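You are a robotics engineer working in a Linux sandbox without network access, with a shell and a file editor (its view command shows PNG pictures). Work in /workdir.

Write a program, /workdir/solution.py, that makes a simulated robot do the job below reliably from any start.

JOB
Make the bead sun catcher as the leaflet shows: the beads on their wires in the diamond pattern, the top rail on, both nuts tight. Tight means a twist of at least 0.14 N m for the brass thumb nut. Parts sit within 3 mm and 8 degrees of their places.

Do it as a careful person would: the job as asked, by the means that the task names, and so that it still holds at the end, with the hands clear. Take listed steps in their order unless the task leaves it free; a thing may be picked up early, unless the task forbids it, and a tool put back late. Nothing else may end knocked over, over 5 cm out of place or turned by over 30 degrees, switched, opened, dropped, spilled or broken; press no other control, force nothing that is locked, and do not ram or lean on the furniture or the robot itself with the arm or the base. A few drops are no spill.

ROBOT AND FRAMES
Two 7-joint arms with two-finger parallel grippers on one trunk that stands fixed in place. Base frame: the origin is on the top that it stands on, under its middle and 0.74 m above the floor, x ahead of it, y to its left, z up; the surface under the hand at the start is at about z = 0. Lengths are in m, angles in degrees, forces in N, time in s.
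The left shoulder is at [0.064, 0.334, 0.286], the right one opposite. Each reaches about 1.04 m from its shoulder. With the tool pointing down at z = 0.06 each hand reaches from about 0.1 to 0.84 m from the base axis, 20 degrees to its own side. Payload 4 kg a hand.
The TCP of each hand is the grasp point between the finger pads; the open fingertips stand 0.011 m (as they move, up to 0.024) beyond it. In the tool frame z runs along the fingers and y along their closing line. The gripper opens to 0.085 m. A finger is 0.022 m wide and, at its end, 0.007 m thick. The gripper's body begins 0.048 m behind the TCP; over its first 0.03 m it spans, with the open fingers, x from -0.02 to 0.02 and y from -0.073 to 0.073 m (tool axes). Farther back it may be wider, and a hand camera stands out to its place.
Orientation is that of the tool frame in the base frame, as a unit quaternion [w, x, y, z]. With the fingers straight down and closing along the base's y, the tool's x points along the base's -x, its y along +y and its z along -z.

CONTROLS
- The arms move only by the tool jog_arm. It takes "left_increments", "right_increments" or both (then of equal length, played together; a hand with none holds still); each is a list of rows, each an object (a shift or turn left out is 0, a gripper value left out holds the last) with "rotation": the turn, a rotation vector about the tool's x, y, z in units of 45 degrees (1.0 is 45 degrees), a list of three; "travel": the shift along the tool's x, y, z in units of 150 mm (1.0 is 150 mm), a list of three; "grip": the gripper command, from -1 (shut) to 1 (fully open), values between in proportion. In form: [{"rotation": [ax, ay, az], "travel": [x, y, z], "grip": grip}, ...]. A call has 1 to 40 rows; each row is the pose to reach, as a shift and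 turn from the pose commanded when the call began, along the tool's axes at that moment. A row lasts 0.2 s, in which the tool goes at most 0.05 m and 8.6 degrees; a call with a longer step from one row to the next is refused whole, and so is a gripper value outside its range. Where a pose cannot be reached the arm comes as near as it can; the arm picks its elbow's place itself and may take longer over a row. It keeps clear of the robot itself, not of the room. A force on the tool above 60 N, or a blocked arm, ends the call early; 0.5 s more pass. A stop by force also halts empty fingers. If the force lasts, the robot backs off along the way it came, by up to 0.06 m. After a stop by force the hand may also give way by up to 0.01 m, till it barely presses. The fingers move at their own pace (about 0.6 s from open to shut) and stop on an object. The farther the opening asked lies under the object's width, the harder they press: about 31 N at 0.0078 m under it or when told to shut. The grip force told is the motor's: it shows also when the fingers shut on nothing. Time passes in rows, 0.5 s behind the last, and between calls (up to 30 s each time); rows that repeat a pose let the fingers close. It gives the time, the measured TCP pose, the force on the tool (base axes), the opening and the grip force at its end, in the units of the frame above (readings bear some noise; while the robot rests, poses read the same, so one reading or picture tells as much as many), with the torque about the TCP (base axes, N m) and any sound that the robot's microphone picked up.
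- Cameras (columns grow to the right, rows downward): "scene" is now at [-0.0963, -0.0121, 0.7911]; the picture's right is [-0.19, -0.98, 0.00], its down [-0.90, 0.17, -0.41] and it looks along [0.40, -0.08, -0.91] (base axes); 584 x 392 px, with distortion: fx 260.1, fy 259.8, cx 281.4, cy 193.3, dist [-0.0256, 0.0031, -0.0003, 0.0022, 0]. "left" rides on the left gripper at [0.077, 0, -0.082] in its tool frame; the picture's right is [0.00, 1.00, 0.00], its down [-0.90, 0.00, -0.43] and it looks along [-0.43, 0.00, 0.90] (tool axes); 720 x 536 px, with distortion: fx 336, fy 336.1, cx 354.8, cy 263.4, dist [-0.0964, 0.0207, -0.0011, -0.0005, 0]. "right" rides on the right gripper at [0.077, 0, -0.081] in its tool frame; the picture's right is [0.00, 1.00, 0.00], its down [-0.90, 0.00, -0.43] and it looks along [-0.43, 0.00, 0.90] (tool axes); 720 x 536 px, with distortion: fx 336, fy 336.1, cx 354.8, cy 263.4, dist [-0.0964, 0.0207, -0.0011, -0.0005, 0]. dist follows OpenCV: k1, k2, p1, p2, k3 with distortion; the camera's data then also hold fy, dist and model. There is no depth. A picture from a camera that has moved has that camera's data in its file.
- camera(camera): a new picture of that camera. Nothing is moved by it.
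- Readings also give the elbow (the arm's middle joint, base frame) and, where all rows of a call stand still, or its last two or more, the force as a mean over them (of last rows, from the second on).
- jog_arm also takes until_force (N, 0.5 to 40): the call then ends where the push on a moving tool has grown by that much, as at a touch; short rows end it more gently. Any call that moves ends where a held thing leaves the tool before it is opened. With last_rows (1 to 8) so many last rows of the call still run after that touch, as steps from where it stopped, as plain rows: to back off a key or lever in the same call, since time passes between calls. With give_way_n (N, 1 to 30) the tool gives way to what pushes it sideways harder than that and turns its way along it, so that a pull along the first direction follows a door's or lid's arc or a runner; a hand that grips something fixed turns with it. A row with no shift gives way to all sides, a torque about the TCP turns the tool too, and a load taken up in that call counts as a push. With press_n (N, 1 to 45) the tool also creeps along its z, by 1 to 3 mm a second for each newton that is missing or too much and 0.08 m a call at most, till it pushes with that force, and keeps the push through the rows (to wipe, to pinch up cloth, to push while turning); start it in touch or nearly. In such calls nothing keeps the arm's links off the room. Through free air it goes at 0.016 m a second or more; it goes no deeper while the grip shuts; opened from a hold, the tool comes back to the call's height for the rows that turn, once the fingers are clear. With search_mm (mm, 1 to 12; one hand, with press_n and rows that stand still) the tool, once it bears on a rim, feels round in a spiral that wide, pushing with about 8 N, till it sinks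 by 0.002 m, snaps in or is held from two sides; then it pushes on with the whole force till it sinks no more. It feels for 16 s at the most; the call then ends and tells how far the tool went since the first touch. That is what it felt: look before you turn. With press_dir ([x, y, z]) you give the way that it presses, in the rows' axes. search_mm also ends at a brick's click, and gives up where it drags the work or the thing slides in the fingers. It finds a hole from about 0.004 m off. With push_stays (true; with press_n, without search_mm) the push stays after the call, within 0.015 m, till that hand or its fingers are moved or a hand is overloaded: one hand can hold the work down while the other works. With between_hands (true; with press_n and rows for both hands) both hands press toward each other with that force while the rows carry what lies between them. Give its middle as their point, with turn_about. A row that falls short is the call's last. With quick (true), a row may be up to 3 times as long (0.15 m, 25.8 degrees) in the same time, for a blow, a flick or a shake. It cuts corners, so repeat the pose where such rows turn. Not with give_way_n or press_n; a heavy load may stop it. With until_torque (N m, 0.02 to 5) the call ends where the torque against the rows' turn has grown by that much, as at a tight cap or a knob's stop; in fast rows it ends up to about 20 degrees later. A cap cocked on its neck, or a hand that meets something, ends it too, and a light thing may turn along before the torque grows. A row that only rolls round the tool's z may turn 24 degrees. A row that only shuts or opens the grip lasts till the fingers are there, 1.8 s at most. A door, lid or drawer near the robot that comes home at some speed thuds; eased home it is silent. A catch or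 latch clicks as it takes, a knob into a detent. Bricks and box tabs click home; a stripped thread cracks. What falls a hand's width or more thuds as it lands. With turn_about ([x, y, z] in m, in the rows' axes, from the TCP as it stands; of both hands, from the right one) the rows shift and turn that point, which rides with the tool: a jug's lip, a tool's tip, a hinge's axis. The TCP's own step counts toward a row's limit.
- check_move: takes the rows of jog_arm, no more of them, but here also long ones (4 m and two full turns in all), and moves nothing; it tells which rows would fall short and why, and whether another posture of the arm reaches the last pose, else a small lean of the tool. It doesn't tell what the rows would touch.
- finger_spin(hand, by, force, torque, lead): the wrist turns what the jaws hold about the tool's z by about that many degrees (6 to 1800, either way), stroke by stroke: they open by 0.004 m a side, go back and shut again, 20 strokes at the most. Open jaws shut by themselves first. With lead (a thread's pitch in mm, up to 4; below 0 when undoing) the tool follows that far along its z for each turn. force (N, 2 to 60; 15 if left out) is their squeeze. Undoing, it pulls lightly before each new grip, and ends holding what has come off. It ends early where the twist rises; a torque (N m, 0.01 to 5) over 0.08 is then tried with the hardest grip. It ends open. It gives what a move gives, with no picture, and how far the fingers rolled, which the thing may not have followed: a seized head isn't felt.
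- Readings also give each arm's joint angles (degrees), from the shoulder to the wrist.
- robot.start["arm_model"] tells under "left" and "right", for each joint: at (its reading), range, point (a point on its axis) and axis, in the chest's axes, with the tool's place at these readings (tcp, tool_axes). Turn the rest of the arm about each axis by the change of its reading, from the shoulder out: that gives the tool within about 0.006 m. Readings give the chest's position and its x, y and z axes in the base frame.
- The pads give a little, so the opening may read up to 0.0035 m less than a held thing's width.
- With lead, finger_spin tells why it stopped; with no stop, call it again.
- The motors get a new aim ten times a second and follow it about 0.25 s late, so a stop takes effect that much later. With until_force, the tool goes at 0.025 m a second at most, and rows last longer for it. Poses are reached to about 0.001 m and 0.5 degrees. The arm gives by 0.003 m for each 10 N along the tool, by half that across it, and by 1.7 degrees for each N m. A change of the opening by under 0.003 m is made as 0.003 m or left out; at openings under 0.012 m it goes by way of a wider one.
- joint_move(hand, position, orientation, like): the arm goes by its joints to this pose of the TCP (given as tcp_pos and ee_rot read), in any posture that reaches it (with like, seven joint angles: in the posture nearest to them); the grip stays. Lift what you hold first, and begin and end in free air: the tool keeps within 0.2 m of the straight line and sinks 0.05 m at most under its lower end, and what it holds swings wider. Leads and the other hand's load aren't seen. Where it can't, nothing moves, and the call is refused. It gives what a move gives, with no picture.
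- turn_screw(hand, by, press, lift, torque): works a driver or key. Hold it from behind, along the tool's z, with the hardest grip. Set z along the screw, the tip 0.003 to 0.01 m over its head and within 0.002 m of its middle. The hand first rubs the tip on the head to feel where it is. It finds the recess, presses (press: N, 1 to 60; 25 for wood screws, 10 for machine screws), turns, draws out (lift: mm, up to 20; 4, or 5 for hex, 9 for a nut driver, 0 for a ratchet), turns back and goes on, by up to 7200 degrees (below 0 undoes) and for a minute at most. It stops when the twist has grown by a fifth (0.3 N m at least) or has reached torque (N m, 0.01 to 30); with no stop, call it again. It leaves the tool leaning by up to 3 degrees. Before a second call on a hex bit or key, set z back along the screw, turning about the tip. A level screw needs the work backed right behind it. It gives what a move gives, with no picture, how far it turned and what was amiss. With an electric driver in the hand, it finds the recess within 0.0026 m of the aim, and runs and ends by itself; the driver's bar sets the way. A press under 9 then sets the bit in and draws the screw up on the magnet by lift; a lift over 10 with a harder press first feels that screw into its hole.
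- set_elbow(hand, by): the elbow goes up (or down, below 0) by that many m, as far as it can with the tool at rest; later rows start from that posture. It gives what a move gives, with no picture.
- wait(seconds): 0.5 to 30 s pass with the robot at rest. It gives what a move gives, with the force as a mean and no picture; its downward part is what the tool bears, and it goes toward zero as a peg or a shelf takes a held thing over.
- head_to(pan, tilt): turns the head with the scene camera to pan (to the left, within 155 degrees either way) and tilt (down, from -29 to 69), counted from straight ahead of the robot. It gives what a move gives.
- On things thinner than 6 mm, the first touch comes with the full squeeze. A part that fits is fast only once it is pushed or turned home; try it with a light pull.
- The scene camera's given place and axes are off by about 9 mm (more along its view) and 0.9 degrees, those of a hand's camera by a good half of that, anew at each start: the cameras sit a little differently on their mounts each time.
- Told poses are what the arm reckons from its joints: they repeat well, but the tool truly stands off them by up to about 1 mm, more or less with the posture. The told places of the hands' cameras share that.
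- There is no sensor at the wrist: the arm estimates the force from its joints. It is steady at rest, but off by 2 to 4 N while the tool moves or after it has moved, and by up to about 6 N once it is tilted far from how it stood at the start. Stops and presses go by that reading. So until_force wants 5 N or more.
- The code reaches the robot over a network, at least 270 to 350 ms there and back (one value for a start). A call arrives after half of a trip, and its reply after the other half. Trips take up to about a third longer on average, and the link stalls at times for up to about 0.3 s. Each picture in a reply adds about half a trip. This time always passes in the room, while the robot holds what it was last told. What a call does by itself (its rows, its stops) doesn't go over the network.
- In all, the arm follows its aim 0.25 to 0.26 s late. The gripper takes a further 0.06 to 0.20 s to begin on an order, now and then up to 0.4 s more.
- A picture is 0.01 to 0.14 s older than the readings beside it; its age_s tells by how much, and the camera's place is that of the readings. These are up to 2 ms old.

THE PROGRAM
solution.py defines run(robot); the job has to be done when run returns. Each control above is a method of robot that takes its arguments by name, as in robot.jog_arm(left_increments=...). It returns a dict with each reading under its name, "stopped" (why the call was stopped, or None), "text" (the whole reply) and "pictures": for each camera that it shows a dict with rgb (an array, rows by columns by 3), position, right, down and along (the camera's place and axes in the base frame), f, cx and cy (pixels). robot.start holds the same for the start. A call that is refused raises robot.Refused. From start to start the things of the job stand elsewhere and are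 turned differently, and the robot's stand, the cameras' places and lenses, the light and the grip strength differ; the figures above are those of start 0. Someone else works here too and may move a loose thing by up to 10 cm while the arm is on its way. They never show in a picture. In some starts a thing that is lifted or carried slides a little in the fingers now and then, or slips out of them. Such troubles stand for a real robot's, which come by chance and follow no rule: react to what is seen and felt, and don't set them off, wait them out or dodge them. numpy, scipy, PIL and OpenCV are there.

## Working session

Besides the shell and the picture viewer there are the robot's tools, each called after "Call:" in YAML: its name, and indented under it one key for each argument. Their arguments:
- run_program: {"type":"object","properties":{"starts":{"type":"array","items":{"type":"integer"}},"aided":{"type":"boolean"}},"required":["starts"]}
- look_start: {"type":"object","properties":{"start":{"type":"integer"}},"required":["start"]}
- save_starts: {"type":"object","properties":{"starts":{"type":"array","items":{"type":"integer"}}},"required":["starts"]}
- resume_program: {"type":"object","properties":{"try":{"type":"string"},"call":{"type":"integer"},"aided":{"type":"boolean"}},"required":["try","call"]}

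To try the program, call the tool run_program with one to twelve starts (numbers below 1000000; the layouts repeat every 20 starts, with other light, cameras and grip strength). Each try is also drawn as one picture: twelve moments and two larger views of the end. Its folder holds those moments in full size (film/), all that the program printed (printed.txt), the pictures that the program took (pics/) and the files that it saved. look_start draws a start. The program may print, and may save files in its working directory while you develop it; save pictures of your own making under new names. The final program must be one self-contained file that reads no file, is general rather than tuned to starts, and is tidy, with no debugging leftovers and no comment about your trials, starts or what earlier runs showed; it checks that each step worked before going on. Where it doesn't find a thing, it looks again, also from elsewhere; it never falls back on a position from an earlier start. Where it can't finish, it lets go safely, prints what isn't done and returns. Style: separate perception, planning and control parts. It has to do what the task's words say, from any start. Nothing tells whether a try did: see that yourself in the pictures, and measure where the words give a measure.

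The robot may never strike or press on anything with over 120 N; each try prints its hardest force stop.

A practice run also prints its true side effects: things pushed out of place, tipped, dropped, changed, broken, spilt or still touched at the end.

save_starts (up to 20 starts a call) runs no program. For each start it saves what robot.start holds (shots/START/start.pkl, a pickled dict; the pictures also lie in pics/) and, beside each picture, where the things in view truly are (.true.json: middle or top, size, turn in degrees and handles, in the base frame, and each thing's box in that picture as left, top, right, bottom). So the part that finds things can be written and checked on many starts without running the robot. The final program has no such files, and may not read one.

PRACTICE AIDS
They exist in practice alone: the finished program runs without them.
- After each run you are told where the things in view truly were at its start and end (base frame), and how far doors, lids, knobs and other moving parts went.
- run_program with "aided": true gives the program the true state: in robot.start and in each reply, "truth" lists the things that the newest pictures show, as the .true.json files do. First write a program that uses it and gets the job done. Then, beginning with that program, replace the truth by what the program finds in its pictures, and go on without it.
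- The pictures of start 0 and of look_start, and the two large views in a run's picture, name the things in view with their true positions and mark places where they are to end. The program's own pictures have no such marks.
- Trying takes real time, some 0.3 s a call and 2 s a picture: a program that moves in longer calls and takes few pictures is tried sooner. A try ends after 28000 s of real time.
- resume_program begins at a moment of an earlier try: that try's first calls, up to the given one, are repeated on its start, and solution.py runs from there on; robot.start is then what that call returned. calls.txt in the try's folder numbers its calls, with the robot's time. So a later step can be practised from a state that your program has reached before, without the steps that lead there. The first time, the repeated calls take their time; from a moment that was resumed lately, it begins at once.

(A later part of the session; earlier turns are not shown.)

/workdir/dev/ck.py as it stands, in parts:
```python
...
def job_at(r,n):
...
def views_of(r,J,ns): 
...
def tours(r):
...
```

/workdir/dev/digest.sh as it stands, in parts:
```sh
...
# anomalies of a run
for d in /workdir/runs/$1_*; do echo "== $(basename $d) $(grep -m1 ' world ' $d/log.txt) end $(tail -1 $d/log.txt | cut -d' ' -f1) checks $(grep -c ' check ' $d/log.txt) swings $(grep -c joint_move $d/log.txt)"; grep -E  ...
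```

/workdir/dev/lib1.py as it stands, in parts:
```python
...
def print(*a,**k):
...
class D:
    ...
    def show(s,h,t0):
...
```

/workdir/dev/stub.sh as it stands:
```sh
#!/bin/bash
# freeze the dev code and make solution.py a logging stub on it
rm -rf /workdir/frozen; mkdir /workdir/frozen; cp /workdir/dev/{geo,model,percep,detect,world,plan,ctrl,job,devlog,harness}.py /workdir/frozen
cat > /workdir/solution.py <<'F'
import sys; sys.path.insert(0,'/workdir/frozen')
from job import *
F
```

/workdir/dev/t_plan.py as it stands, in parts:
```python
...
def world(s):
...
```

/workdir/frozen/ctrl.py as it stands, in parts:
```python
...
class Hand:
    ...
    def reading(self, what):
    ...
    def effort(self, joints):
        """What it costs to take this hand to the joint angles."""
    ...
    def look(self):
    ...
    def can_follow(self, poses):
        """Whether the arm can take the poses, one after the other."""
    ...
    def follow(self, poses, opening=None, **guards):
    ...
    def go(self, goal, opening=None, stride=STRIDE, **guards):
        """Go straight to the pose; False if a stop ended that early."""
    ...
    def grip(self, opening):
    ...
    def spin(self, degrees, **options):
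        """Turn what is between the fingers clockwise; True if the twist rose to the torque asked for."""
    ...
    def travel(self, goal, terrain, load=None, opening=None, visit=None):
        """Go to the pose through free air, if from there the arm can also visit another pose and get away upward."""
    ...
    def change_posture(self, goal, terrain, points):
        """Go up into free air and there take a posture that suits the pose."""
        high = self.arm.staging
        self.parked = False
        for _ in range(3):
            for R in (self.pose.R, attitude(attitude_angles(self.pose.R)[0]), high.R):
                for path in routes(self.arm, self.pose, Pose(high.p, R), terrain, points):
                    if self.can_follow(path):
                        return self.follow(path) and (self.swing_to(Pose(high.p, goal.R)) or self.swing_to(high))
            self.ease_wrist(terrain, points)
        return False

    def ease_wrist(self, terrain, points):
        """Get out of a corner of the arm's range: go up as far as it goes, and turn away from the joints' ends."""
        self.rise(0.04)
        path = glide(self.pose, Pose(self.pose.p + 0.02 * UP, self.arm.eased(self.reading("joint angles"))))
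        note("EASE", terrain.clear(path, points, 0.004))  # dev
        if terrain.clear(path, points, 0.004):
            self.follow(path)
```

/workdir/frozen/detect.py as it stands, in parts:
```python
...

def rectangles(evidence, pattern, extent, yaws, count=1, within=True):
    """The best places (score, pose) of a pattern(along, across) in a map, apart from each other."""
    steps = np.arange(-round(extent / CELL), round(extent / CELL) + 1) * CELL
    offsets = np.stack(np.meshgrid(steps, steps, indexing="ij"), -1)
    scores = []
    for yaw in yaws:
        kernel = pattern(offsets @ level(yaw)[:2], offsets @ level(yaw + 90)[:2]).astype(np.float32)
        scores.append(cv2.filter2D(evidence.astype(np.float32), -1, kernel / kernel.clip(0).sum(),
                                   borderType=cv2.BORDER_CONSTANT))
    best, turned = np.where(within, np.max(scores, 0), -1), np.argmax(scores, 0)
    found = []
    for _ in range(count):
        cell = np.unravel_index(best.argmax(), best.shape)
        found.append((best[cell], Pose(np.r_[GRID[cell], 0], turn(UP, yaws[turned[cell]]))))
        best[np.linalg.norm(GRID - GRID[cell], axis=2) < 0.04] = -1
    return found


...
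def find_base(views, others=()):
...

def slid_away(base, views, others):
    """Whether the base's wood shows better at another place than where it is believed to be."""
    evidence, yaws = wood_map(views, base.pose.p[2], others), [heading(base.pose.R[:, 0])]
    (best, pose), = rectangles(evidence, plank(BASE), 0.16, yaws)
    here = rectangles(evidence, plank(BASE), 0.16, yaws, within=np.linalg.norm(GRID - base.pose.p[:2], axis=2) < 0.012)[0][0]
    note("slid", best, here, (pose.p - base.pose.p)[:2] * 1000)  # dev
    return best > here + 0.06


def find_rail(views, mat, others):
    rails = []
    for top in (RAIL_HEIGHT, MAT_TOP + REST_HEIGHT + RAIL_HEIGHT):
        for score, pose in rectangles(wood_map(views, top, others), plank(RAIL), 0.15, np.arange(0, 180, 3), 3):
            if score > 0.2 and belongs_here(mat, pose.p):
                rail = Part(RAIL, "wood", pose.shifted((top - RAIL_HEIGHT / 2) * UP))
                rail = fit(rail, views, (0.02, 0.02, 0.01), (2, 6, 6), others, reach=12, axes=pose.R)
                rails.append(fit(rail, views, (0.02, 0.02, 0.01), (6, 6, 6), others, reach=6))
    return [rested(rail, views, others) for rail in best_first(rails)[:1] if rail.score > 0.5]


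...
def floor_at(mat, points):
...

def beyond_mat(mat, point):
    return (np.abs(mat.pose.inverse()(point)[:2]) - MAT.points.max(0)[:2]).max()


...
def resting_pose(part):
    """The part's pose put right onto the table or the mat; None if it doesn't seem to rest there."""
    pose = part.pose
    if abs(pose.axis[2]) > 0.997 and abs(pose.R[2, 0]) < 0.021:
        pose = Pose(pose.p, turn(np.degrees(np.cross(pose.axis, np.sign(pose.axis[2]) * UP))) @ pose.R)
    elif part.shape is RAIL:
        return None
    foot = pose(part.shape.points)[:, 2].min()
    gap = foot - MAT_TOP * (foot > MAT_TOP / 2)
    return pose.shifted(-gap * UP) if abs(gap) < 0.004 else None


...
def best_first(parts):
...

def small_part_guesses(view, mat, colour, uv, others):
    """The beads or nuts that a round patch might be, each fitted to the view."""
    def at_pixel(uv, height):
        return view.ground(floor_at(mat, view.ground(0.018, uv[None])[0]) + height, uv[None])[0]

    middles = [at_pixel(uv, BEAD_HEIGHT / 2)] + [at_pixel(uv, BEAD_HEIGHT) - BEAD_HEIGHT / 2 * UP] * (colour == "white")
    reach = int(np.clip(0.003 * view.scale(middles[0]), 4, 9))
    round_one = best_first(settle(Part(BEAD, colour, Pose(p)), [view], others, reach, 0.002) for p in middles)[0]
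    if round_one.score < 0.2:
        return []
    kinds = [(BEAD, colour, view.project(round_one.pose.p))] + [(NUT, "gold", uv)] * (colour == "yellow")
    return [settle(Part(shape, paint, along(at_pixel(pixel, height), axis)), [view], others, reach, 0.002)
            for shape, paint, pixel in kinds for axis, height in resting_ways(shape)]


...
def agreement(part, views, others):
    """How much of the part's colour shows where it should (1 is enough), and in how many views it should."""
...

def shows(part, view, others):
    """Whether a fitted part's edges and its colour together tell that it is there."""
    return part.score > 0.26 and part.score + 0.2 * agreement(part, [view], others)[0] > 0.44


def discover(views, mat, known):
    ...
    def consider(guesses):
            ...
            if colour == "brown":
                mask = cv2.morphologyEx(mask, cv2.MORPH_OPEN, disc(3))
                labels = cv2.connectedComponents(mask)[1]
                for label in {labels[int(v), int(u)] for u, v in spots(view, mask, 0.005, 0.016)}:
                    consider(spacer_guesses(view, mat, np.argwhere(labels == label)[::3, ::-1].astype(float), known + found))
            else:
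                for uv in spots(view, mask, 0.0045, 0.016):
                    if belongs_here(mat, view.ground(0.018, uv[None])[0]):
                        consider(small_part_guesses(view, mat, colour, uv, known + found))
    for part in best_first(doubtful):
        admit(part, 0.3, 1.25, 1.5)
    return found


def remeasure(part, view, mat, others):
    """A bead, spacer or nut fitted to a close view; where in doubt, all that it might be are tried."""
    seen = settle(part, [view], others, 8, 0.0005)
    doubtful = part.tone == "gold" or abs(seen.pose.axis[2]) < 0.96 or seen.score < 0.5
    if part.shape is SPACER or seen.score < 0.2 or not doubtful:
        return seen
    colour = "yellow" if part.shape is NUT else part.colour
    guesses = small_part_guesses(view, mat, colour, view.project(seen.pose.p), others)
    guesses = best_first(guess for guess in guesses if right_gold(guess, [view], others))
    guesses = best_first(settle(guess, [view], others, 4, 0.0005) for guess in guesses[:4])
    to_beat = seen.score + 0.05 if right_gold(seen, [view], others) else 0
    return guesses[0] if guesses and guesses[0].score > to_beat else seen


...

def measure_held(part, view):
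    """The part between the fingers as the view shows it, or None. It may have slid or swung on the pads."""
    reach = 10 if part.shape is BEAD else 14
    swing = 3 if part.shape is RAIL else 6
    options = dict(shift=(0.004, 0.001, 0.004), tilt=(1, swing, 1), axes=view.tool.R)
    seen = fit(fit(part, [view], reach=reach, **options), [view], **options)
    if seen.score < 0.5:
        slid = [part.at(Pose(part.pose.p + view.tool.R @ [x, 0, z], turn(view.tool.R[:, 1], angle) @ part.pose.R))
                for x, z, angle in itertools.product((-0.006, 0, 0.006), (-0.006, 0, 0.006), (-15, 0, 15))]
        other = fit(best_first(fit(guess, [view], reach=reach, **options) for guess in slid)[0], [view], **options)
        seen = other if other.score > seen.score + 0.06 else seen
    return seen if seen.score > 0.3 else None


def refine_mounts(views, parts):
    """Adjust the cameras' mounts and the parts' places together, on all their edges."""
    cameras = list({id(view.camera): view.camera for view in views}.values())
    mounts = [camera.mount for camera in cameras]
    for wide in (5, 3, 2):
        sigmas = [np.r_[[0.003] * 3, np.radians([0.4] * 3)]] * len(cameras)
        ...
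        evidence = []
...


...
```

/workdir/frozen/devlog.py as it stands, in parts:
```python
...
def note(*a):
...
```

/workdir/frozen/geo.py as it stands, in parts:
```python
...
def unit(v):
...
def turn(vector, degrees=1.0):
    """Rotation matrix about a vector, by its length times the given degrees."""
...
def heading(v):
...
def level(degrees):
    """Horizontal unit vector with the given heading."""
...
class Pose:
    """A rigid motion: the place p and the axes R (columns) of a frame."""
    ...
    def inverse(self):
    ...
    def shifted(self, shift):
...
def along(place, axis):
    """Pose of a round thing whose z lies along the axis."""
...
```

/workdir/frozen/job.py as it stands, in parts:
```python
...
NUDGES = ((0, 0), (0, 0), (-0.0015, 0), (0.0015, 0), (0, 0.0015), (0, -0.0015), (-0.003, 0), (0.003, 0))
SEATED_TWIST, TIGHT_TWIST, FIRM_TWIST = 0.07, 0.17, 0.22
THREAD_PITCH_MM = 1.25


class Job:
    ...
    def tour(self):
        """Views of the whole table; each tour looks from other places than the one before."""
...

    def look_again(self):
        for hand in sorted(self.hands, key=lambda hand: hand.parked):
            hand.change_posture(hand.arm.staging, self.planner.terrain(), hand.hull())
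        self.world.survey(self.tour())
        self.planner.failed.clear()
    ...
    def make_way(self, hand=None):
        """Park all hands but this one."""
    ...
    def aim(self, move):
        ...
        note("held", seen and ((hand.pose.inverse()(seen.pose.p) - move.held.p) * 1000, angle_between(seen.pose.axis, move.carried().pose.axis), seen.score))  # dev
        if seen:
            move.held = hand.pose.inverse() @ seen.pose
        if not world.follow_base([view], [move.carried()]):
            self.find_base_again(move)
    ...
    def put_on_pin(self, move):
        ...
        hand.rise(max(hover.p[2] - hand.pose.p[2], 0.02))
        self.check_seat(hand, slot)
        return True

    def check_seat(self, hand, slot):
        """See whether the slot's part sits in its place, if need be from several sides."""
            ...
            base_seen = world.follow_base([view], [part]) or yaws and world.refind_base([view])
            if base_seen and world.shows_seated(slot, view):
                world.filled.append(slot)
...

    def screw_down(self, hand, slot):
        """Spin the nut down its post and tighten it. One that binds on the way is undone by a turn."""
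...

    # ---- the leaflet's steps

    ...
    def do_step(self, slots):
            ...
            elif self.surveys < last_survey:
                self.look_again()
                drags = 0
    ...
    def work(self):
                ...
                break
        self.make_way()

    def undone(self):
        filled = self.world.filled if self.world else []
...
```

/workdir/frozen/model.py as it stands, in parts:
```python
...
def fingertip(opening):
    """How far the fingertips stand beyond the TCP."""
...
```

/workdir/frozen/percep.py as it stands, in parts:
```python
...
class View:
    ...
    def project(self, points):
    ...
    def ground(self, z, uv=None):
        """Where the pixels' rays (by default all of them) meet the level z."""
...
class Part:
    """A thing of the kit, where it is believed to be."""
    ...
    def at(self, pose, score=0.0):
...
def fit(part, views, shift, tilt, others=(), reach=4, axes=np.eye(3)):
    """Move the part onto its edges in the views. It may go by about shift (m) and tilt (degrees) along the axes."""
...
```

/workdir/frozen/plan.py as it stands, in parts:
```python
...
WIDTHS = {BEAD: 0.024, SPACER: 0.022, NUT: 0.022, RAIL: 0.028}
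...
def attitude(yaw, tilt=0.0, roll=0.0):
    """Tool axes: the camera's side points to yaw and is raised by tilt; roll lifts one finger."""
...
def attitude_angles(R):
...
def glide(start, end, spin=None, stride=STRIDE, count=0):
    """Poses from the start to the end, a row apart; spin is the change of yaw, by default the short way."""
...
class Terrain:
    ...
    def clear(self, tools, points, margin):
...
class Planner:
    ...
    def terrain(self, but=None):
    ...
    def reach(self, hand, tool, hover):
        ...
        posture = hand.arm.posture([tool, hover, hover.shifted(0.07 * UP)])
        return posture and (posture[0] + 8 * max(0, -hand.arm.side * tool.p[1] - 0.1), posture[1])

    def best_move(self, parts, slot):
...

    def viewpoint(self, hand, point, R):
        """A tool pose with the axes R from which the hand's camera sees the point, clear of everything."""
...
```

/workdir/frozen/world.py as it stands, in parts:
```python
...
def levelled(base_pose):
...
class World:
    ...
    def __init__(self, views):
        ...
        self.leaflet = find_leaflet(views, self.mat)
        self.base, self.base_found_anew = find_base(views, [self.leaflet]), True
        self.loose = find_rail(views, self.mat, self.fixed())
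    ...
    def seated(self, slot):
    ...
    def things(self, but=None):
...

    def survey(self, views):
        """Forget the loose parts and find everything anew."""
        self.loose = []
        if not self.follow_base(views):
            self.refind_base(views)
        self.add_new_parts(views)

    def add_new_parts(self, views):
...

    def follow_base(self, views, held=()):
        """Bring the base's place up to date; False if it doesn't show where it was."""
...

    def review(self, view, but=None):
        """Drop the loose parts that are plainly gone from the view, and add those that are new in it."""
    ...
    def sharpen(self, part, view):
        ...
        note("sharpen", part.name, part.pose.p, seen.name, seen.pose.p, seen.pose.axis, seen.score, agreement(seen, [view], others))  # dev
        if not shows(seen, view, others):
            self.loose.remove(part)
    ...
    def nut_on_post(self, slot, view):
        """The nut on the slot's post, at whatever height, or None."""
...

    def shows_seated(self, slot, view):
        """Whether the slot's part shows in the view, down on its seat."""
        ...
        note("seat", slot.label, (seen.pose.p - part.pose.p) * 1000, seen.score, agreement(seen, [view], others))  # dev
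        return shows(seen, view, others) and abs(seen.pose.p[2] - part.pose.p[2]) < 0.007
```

```bash
cd /workdir && python - <<'E'
s=open('dev/world.py').read()
a=s.index('    def follow_base'); b=s.index('    def review')
s=s[:a]+'''    def base_near(self, pose, views, held):
        """(merit, base) fitted from a first guess. The merit counts its edges and the colours of the parts on it."""
        def mounted(pose):
            return [Part(slot.shape, slot.colour, pose @ slot.local) for slot in self.filled]

        others = [self.leaflet] + self.loose + list(held)
        base = fit(self.base.at(levelled(pose)), views, (0.01, 0.01, 0.0005), (0.1, 0.1, 2), others + mounted(pose), reach=9)
        parts = mounted(base.pose)
        colours = [agreement(part, views, others + parts) for part in parts if part.colour != "white"]
        return base.score + 0.3 * sum(weight * (min(colour, 1) - 0.5) for colour, weight in colours) / (
            1 + sum(weight for _, weight in colours)), base

    def follow_base(self, views, held=()):
        """Bring the base's place up to date; False if it doesn't show where it was."""
        pose = self.base.pose
        merit, base = self.base_near(pose, views, held)
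        if base.score < 0.5:
            nearby = [self.base_near(pose.shifted(0.006 * level(yaw)), views, held) for yaw in range(0, 360, 60)]
            merit, base = max([(merit + 0.05, base)] + nearby, key=lambda option: option[0])
        rival = max(self.base_near(base.pose @ Pose([x, 0, 0]), views, held)[0] for x in WIRES if x)
        there = base.score > 0.36 and rival < merit + 0.05
        note("base", (base.pose.p - self.base.pose.p) * 1000, heading(base.pose.R[:, 0]) - heading(self.base.pose.R[:, 0]), base.score, merit, rival, there)  # dev
        if there:
            self.base = base
        return there

    def refind_base(self, views, held=()):
        """Look for the base all over the views; False if it isn't in them."""
        found = find_base(views, [self.leaflet] + list(held)).pose
        if found.R[:, 0] @ self.base.pose.R[:, 0] < 0:
            found = found @ Pose(R=turn(UP, 180))
        options = [self.base_near(pose @ Pose([x, 0, 0]), views, held)
                   for pose in (self.base.pose, found) for x in np.arange(-6, 7) * 0.01]
        base = max(options, key=lambda option: option[0] - 0.5 * np.linalg.norm(option[1].pose.p - self.base.pose.p))[1]
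        note("refind", (base.pose.p - self.base.pose.p) * 1000, base.score)  # dev
        if base.score > 0.42:
            self.base = base
        return base.score > 0.42

'''+s[b:]
s=s.replace("self.base, self.base_found_anew = find_base(views, [self.leaflet]), True","self.base = find_base(views, [self.leaflet])")
open('dev/world.py','w').write(s)
s=open('dev/detect.py').read()
a=s.index('def slid_away'); b=s.index('def find_rail')
s=s[:a]+s[b:]
s=s.replace("def rectangles(evidence, pattern, extent, yaws, count=1, within=True):","def rectangles(evidence, pattern, extent, yaws, count=1):").replace("best, turned = np.where(within, np.max(scores, 0), -1), np.argmax(scores, 0)","best, turned = np.max(scores, 0), np.argmax(scores, 0)")
open('dev/detect.py','w').write(s)
E
cat > /tmp/b.py <<'E'
import sys; sys.path.insert(0,'/workdir/dev')
from ck import *
from job import *
import world as W, re
LOG=[]; W.note=lambda *a: LOG.append(a)
rng=np.random.default_rng(0)
for r in sys.argv[1:]:
    L=open(f'/workdir/runs/{r}/log.txt').read().split('\n'); n=None; seen=set(); res=[]; moved=[]; t=time.time()
    for k,l in enumerate(L):
        w=l.split()
        if len(w)>2 and w[2]=='camera': n=int(w[1][1:])
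        if len(w)>2 and w[1]=='base' and n not in seen and int(w[0])>60 and not (r.endswith('31') and n>331):
            seen.add(n); J=job_at(r,n); v=views_of(r,J,[n]); wd=J.world
            nxt=' '.join(L[k+1:k+2]); m=re.search(r'seat (.*?) \[',nxt); held=[]
            if m: held=[wd.seated(s) for st in J.steps for s in st if s.label==m.group(1)]
            b0=wd.base; ok=wd.follow_base(v,held); a=LOG[-1]; res.append((round(a[4]-a[5],2),n,round(a[3],2),ok,round(np.linalg.norm(a[1]),1)))
            true=wd.base
            if ok:
                d=rng.uniform(0.02,0.1)*level(heading(true.pose.R[:,0])+rng.choice([0,180])+rng.uniform(-12,12)); wd.base=true.at(true.pose.shifted(d))
                if wd.follow_base(v,held) and np.linalg.norm(wd.base.pose.p-true.pose.p)>0.003: moved.append((n,len(wd.filled),(d*1000).round()[:2],round(LOG[-1][3],2),round(LOG[-1][4],2)))
    print(r,len(res),'%.0fs'%(time.time()-t),'low margins',[tuple(map(float,x)) for x in sorted(res)[:3]],'NO',[tuple(map(float,x)) for x in res if not x[3]],'\n   missed moves',len(moved),[(m[0],m[1],m[2].tolist(),float(m[3]),float(m[4])) for m in moved],flush=True)
E
(OMP_NUM_THREADS=1 python /tmp/b.py 017_start31 017_start29 > /tmp/ca.txt 2>&1 &  OMP_NUM_THREADS=1 python /tmp/b.py 017_start25 017_start33 > /tmp/cb.txt 2>&1; wait); cat /tmp/ca.txt /tmp/cb.txt
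```

```text
017_start31 42 30s low margins [(0.08, 298.0, 0.79, 1.0, 0.0), (0.12, 330.0, 0.8, 1.0, 5.3), (0.19, 32.0, 0.53, 1.0, 0.5)] NO [] 
   missed moves 1 [(144, 8, [6.0, 95.0], 0.42, 0.38)]
017_start29 47 34s low margins [(0.01, 32.0, 0.57, 1.0, 0.4), (0.07, 346.0, 0.71, 1.0, 1.2), (0.09, 376.0, 0.67, 1.0, 1.8)] NO [] 
   missed moves 3 [(235, 13, [-0.0, 91.0], 0.44, 0.39), (373, 19, [-2.0, -52.0], 0.42, 0.42), (381, 20, [19.0, 91.0], 0.4, 0.39)]
017_start25 52 39s low margins [(0.0, 351.0, 0.37, 1.0, 0.7), (0.06, 32.0, 0.6, 1.0, 0.3), (0.1, 376.0, 0.75, 1.0, 0.0)] NO [(0.31, 345.0, 0.3, 0.0, 1.1)] 
   missed moves 2 [(325, 16, [5.0, 83.0], 0.61, 0.64), (398, 18, [4.0, -69.0], 0.45, 0.54)]
017_start33 47 35s low margins [(0.07, 367.0, 0.65, 1.0, 2.2), (0.11, 320.0, 0.76, 1.0, 0.0), (0.11, 330.0, 0.76, 1.0, 0.7)] NO [] 
   missed moves 2 [(64, 2, [-20.0, -95.0], 0.36, 0.36), (167, 8, [14.0, 89.0], 0.39, 0.31)]
```

```bash
cd /workdir && grep -h "spun True" runs/01[5-7]_*/log.txt | awk '{print $4}' | sort -n | tr '\n' ' '; echo; grep -h " nut \[" runs/01[5-7]_*/log.txt | grep -v -E "sharpen|new|  nut" | sed -E 's/.*\] ([0-9.]+) \[.*/\1/' | sort -n | head -12 | tr '\n' ' '; echo; grep -H " seat " runs/01[5-7]_*/log.txt | sed -E 's/runs.//; s/.log.txt:/ /; s/[][()]//g' | awk '{print $(NF-2), $(NF-1), $NF, $(NF-3), $1, $2, $4, $5}' | sort -n | head -24;  grep -H " seat " runs/01[5-7]_*/log.txt | sed -E 's/runs.//; s/.log.txt:/ /; s/[][()]//g' | awk '$(NF-2)>0.26{z=$(NF-3); if(z<0) z=-z; print z, $(NF-2), $1, $2, $4, $5}' | sort -rn | head -6
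```

```text
-0.0004 -0.0002 -0.0000 0.0001 0.0001 0.0001 0.0001 0.0001 0.0001 0.0002 0.0002 0.0002 0.0003 0.0003 0.0003 0.0003 0.0004 0.0004 0.0004 0.0005 0.0005 0.0005 0.0005 0.0005 0.0005 0.0006 0.0006 0.0006 0.0006 0.0007 0.0007 
0.0000 0.0000 0.0311 0.0329 0.4272 0.4388 0.4531 0.4556 0.4592 0.4599 0.4601 0.4662 
0.0000 0.0000 0.0000 0.0000 017_start25 634 spacer 2
0.0310 0.0000 1.0 -0.3399 017_start31 910 nut 1
0.0461 0.0000 0.8077 -0.7873 017_start31 977 nut 1
0.0598 0.1935 1.0 1.7 017_start25 644 spacer 2
0.0762 0.0000 1.0 5.3 017_start31 916 nut 1
0.0829 0.6544 1.0 -0.0166 017_start25 639 spacer 2
0.2593 1.7 1.0 5.3 016_start22 162 red bead
0.2917 1.8 1.0 0.2141 017_start31 155 red bead
0.3010 1.8 1.0 -2.6 016_start26 156 red bead
0.3083 1.5 1.0 -0.1865 017_start36 102 blue bead
0.3146 1.9 1.0 -2.2 016_start28 555 spacer 1
0.3154 1.7 1.0 -0.3447 017_start31 100 blue bead
0.3159 1.8 1.0 -1.3 015_start0 235 blue bead
0.3175 1.7 1.0 1.2 016_start22 166 red bead
0.3240 1.3 1.0 -0.6093 016_start28 158 red bead
0.3241 1.8 1.0 0.5612 016_start22 224 blue bead
0.3332 1.7 1.0 -2.9 017_start33 157 red bead
0.3350 1.5 1.0 -1.0 015_start0 180 red bead
0.3379 1.7 1.0 -0.6696 015_start0 104 blue bead
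0.3512 1.8 1.0 -0.7669 017_start35 116 blue bead
0.3519 1.8 1.0 -0.3750 017_start25 207 blue bead
0.3522 1.8 1.0 -3.0 016_start28 215 blue bead
0.3538 2.2 1.0 1.4 017_start36 256 white bead
0.3544 1.8 1.0 -0.1376 015_start4 94 blue bead
4.1 0.3769 017_start33 99 blue bead
3.5 0.5341 016_start22 250 white bead
3.4 0.5057 016_start22 347 white bead
3.4 0.4756 015_start0 152 white bead
3.3 0.5822 017_start36 449 white bead
3.3 0.5558 015_start0 372 white bead
```

```bash
cd /workdir && python - <<'E'
def sub(f,*pairs):
    s=open(f).read()
    for a,b in pairs:
        assert s.count(a)==1,(f,a,s.count(a))
        s=s.replace(a,b)
    open(f,'w').write(s)
def between(f,a,b,new):
    s=open(f).read(); i=s.index(a); j=s.index(b,i); open(f,'w').write(s[:i]+new+s[j:])

# ---- perception
sub('dev/detect.py',
('''def shows(part, view, others):''','''def shows(part, views, others):'''),
('''0.2 * agreement(part, [view], others)[0] > 0.44''','''0.2 * agreement(part, views, others)[0] > 0.44'''),
('''    gap = foot - MAT_TOP * (foot > MAT_TOP / 2)
''','''    gap = foot - nearest_floor(foot)
'''),
('''def beyond_mat(mat, point):''','''def nearest_floor(height):
    """The height of the table, the mat or the base's top, whichever is nearest."""
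    return min((0.0, MAT_TOP, MAT_TOP + BASE_HEIGHT), key=lambda floor: abs(floor - height))


def floors_under(view, uv, mat, others):
    """The heights of what a small part at the pixel may rest on."""
    floors = [floor_at(mat, view.ground(0.018, uv[None])[0])]
    for base in (other for other in others if other.shape is BASE):
        x, y, _ = np.abs(base.pose.inverse()(view.ground(base.pose.p[2] + 0.01, uv[None])[0]))
        if x < BASE.points[:, 0].max() and 0.008 < y < BASE.points[:, 1].max():
            floors.append(base.pose.p[2])
    return floors


def beyond_mat(mat, point):'''),
('''    """The part's pose put right onto the table or the mat; None if it doesn't seem to rest there."""''','''    """The part's pose put right onto the level top under it; None if it doesn't seem to rest on one."""'''),
('''def small_part_guesses(view, mat, colour, uv, others):''','''def small_part_guesses(view, floor, colour, uv, others):'''),
('''        return view.ground(floor_at(mat, view.ground(0.018, uv[None])[0]) + height, uv[None])[0]''','''        return view.ground(floor + height, uv[None])[0]'''),
('''                        consider(small_part_guesses(view, mat, colour, uv, known + found))
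''','''                        consider(guess for floor in floors_under(view, uv, mat, known)
                                 for guess in small_part_guesses(view, floor, colour, uv, known + found))
'''),
('''    guesses = small_part_guesses(view, mat, colour, view.project(seen.pose.p), others)
''','''    uv = view.project(seen.pose.p)
    guesses = [guess for floor in floors_under(view, uv, mat, others) for guess in small_part_guesses(view, floor, colour, uv, others)]
'''))
between('dev/detect.py','def measure_held','def refine_mounts','''def measure_held(part, view):
    """The part between the fingers as the view shows it, or None. It may have slid or swung on the pads."""
    reach = 10 if part.shape is BEAD else 14
    swing = 2 if part.shape is RAIL else 6
    options = dict(shift=(0.004, 0.001, 0.004), tilt=(1, max(swing, 3), 1), axes=view.tool.R)
    seen = fit(fit(part, [view], reach=reach, **options), [view], **options)
    if seen.score < 0.5:
        pinch = view.tool @ Pose([0, 0, 0.017])
        changes = [Pose([x, 0, z], turn([0, 2.5 * swing, 0], k)) for k in range(-7, 8)
                   for x, z in ((0, 0), (-0.006, 0), (0.006, 0), (0, -0.006), (0, 0.006))]
        guesses = (part.at(pinch @ change @ pinch.inverse() @ part.pose) for change in changes)
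        other = fit(best_first(fit(guess, [view], reach=reach, **options) for guess in guesses)[0], [view], **options)
        seen = other if other.score > seen.score + 0.1 else seen
    return seen if seen.score > 0.3 else None


''')
sub('dev/world.py',
('''for x in WIRES if x)
        there = base.score > 0.36 and rival < merit + 0.05
''','''for x in np.r_[-3:0, 1:4] * WIRES[3])
        there = rival < merit + 0.05 and base.score > (0.36 if np.linalg.norm(base.pose.p - pose.p) < 0.0025 else 0.48)
'''),
('''    def survey(self, views):
        """Forget the loose parts and find everything anew."""''','''    def survey(self, views, waiting=()):
        """Forget the loose parts and find everything anew, also what may sit in the waiting slots."""'''),
('''            self.refind_base(views)
        self.add_new_parts(views)''','''            self.refind_base(views)
        self.filled += [slot for slot in waiting if self.shows_seated(slot, views)]
        self.add_new_parts(views)'''),
('if not shows(seen, view, others):','if not shows(seen, [view], others):'))
between('dev/world.py','    def shows_seated','        return shows(seen, view','''    def shows_seated(self, slot, views):
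        """Whether the slot's part shows down on its seat; a nut may still be on its way there."""
        part = self.seated(slot)
        others = [other for other in self.things() if other is not self.base]
        guesses = [fit(part.at(part.pose.shifted(rise * UP)), views, (0.001, 0.001, 0.005), (1, 1, 0.5), others, reach=5)
                   for rise in (0, 0.007, 0.014)]
        seen = max(guesses, key=lambda guess: guess.score - 4 * abs(guess.pose.p[2] - part.pose.p[2]))
        note("seat", slot.label, (seen.pose.p - part.pose.p) * 1000, seen.score, agreement(seen, views, others))  # dev
''')
sub('dev/world.py',('return shows(seen, view, others) and abs(seen.pose.p[2] - part.pose.p[2]) < 0.007','return shows(seen, views, others) and (slot.shape is NUT or abs(seen.pose.p[2] - part.pose.p[2]) < 0.007)'))

# ---- planning
sub('dev/plan.py',
('''        return posture and (posture[0] + 8 * max(0, -hand.arm.side * tool.p[1] - 0.1), posture[1])
''','''        crossing = max(0, -hand.arm.side * tool.p[1] - 0.1)
        crowding = max(0, 0.3 - np.linalg.norm(tool.p[:2] - hand.arm.shoulder[:2] * [1, -1]))
        return posture and (posture[0] + 8 * crossing + 25 * crowding, posture[1])
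'''),
('''    def viewpoint(self, hand, point, R):''','''    def over_nut(self, slot):
        """(hand, tool pose) of the easiest way to come over a nut on its post; None if there is none."""
        options = []
        for hand, yaw in itertools.product(self.hands, range(0, 360, 30)):
            tool = Pose(self.world.seated(slot).pose.p + 0.02 * UP, attitude(yaw))
            posture = self.reach(hand, tool, tool.shifted(0.025 * UP))
            if posture:
                options.append((posture[0] + hand.effort(posture[1]), hand, tool.shifted(0.025 * UP)))
        return min(options, key=lambda option: option[0])[1:] if options else None

    def viewpoint(self, hand, point, R):'''))

# ---- control
between('dev/ctrl.py','    def ease_wrist','XXXX' if 0 else '        if terrain.clear(path, points, 0.004):\n            self.follow(path)','''    def back_out(self, terrain, points):
        """Get out of a corner of the arm's range: go up as far as it goes, then toward open space, easing the wrist."""
        self.rise(0.04)
        start, eased = self.pose, self.arm.eased(self.reading("joint angles"))
        inward = 0.08 * unit((self.arm.staging.p - start.p + 1e-6) * [1, 1, 0])
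        for shift, R in itertools.product((inward + 0.02 * UP, inward, 0.02 * UP, 0 * UP), (eased, start.R)):
            path = glide(start, Pose(start.p + shift, R), stride=0.015)
''')
sub('dev/ctrl.py',('''        if terrain.clear(path, points, 0.004):
            self.follow(path)''','''            if terrain.clear(path, points, 0.004) and self.can_follow(path):
                note("EASE", shift)  # dev
                self.follow(path)
                return'''),('self.ease_wrist(terrain, points)','self.back_out(terrain, points)'))

# ---- job
sub('dev/job.py',
('0.07, 0.17, 0.22','0.07, 0.15, 0.22'),
('    def look_again(self):\n','    def look_again(self, waiting):\n'),
('self.world.survey(self.tour())','self.world.survey(self.tour(), waiting)'),
('self.look_again()','self.look_again(waiting)'),
('world.shows_seated(slot, view):','world.shows_seated(slot, [view]):'),
('''        if seen:
            move.held = hand.pose.inverse() @ seen.pose
        if not world.follow_base''','''        if not seen and move.part.shape is not BEAD:
            self.planner.failed.append((hand, planned))
            return False
        if seen:
            move.held = hand.pose.inverse() @ seen.pose
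        if not world.follow_base'''),
('''        self.check_seat(hand, slot)
        return True

    def check_seat''','''        if slot in self.tight:
            self.world.filled.append(slot)
        else:
            self.check_seat(hand, slot)
        return True

    def check_seat'''),
('''                break
        self.make_way()
''','''                break
        for slot in 2 * self.steps[-1]:
            if slot in self.world.filled and slot not in self.tight:
                self.return_to_nut(slot)
        self.make_way()
'''))
between('dev/job.py','    def screw_down','    # ---- the leaflet','''    # ---- the nuts

    def screw_down(self, hand, slot):
        """Spin the nut down its post and tighten it. One that binds on the way is undone by a turn."""
        for _ in range(10):
            stiff = hand.spin(1080, torque=SEATED_TWIST, lead=THREAD_PITCH_MM)
            height = self.regrip_nut(hand, slot)
            note("spun", stiff, height)  # dev
            if height is None:
                return
            if stiff and height < 0.003:
                return self.tighten(hand, slot)
            if stiff:
                hand.spin(-360, lead=-THREAD_PITCH_MM)
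        hand.grip(NUT_OPENING)

    def tighten(self, hand, slot):
        """Twist the seated nut till it is tight, and then a little more if the jaws can."""
        for _ in range(3):
            if hand.spin(90, torque=TIGHT_TWIST, force=60):
                self.tight.append(slot)
                hand.spin(60, torque=FIRM_TWIST, force=60)
            if self.regrip_nut(hand, slot) is None or slot in self.tight:
                return

    def regrip_nut(self, hand, slot):
        """Centre the open fingers on the nut. Gives how far it still is above its seat, or None if it doesn't show."""
        if hand.opening < WIDTHS[NUT] + 0.005:
            hand.grip(NUT_OPENING)
        nut = self.world.nut_on_post(slot, hand.look())
        if not nut:
            return None
        height = nut.pose.p[2] - self.world.seated(slot).pose.p[2]
        tips = nut.pose.p[2] - np.clip(height, 0, 0.003) - 0.004
        hand.go(Pose([*nut.pose.p[:2], tips + fingertip(WIDTHS[NUT])], attitude(attitude_angles(hand.pose.R)[0])))
        return height

    def return_to_nut(self, slot):
        """Go back to a nut that is on its post but isn't tight."""
        way = self.planner.over_nut(slot)
        note("RETURN", slot.label, bool(way))  # dev
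        if not way:
            return
        hand, hover = way
        self.make_way(hand)
        if hand.travel(hover, self.planner.terrain(), opening=NUT_OPENING) and self.regrip_nut(hand, slot) is not None:
            self.screw_down(hand, slot)
            hand.rise(0.03)
        self.planner.failed.append((hand, hover.shifted(-0.025 * UP)))

''')
sub('dev/job.py',('THREAD_PITCH_MM = 1.25\n','THREAD_PITCH_MM = 1.25\nNUT_OPENING = WIDTHS[NUT] + 0.011\n'))
E
sed -i 's/grep -E "FAILED|/grep -E "heard|RETURN|refind|FAILED|/' dev/digest.sh
cat > /tmp/s.py <<'E'
import sys; sys.path.insert(0,'/workdir/dev')
from ck import *
from job import *
import world as W, re
LOG=[]; W.note=lambda *a: LOG.append(a)
for r,ks in (('017_start31',(1,2)),('016_start22',(1,2,3,4)),('015_start3',(1,2)),('016_start21',(1,))):
    for k in ks:
        ns=tours(r)[k]; J=job_at(r,ns[-1]); v=views_of(r,J,ns); wd=J.world; t=time.time()
        ok=wd.follow_base(v) or wd.refind_base(v); out=[]
        step=next(st for st in J.steps if any(s not in wd.filled for s in st))
        for s in step+J.steps[J.steps.index(step)-1]:
            was=s in wd.filled; f=wd.filled; wd.filled=[x for x in f if x is not s and (s in step or x not in step)]; a=wd.shows_seated(s,v); wd.filled=f
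            out.append('%s%s %.2f/%.1f'%('' if a==was else '!!',s.label.split()[0][:3]+'+-'[not was],LOG[-1][3],LOG[-1][4][0]))
        print(r,k,ok,'%.0fs'%(time.time()-t),out)
r='017_start25'; J=job_at(r,317); v0,v=views_of(r,J,[309,317])
sp=Part(SPACER,'brown',along([0.5027,0.1121,0.0235],[0.8955,0.0069,0.4449]))
grasp=Pose([0.4691,0.1118,0.0260],v0.tool.R); held=grasp.inverse()@sp.pose
t=time.time(); s=measure_held(sp.at(v.tool@held),v); print(s.score,(v.tool.inverse()@s.pose).p,time.time()-t)
E
python /tmp/s.py
```

```text
017_start31 1 True 4s ['!!nut- 0.45/1.9', 'nut- 0.07/0.5', 'top+ 0.40/2.0']
017_start31 2 True 4s ['!!nut- 0.59/2.0', 'nut- 0.10/0.4', 'top+ 0.58/2.0']
016_start22 1 True 7s ['whi+ 0.50/3.8', 'red+ 0.40/1.8', 'yel- 0.12/0.1', 'red+ 0.38/1.7', 'whi+ 0.40/3.8', '!!blu+ 0.17/0.2', '!!whi+ 0.20/1.3', 'red+ 0.34/1.6', '!!whi+ 0.22/1.6', '!!blu+ 0.18/0.3']
016_start22 2 True 7s ['blu+ 0.40/1.9', 'whi+ 0.41/4.1', 'red- 0.13/0.2', 'whi+ 0.45/3.9', 'blu+ 0.44/1.9', '!!whi+ 0.25/2.1', '!!red+ 0.20/0.9', 'yel+ 0.40/1.5', '!!red+ 0.20/0.6', '!!whi+ 0.25/2.7']
016_start22 3 True 8s ['blu+ 0.36/1.9', 'whi+ 0.35/4.0', 'red- 0.12/0.2', 'whi+ 0.47/3.9', 'blu+ 0.46/1.9', '!!whi+ 0.18/1.8', '!!red+ 0.18/0.9', 'yel+ 0.37/1.4', '!!red+ 0.19/0.6', '!!whi+ 0.23/2.3']
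016_start22 4 True 4s ['spa+ 0.38/1.7', 'spa- 0.05/0.7', 'blu+ 0.42/1.8', 'whi+ 0.43/4.1', 'red+ 0.44/1.8', 'whi+ 0.45/3.7', 'blu+ 0.44/1.9']
015_start3 1 True 5s ['spa+ 0.41/1.8', 'spa- 0.06/0.5', 'blu+ 0.49/1.9', 'whi+ 0.49/3.7', 'red+ 0.47/1.9', 'whi+ 0.48/3.7', 'blu+ 0.47/1.9']
015_start3 2 True 5s ['nut+ 0.52/2.0', 'nut- 0.08/0.4', 'top+ 0.59/1.9']
016_start21 1 True 4s ['nut+ 0.45/1.9', 'nut- 0.06/0.6', 'top+ 0.63/1.9']
0.5915711667786433 [-0.0143  0.0003  0.0431] 0.5894551277160645
```

```bash
cd /workdir && cat > dev/ed.py <<'E'
def sub(f,*pairs):
    s=open(f).read()
    for a,b in pairs:
        assert s.count(a)==1,(f,a,s.count(a))
        s=s.replace(a,b)
    open(f,'w').write(s)
def between(f,a,b,new):
    s=open(f).read(); i=s.index(a); j=s.index(b,i); open(f,'w').write(s[:i]+new+s[j:])
E
python - <<'E'
import sys; sys.path.insert(0,'dev')
from ed import *
sub('dev/plan.py',('pose.p + 0.02 * UP, attitude(yaw))','pose.p + 0.045 * UP, attitude(yaw))'),('self.reach(hand, tool, tool.shifted(0.025 * UP))','self.reach(hand, tool, tool.shifted(-0.025 * UP))'),('hand, tool.shifted(0.025 * UP)))','hand, tool))'))
sub('dev/job.py',('(hand, hover.shifted(-0.025 * UP))','(hand, hover)'))
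E
dev/stub.sh; cd /tmp && python -c "
import sys; sys.path.insert(0,'/workdir/frozen'); import job; print('ok')"
```

```text
ok
```

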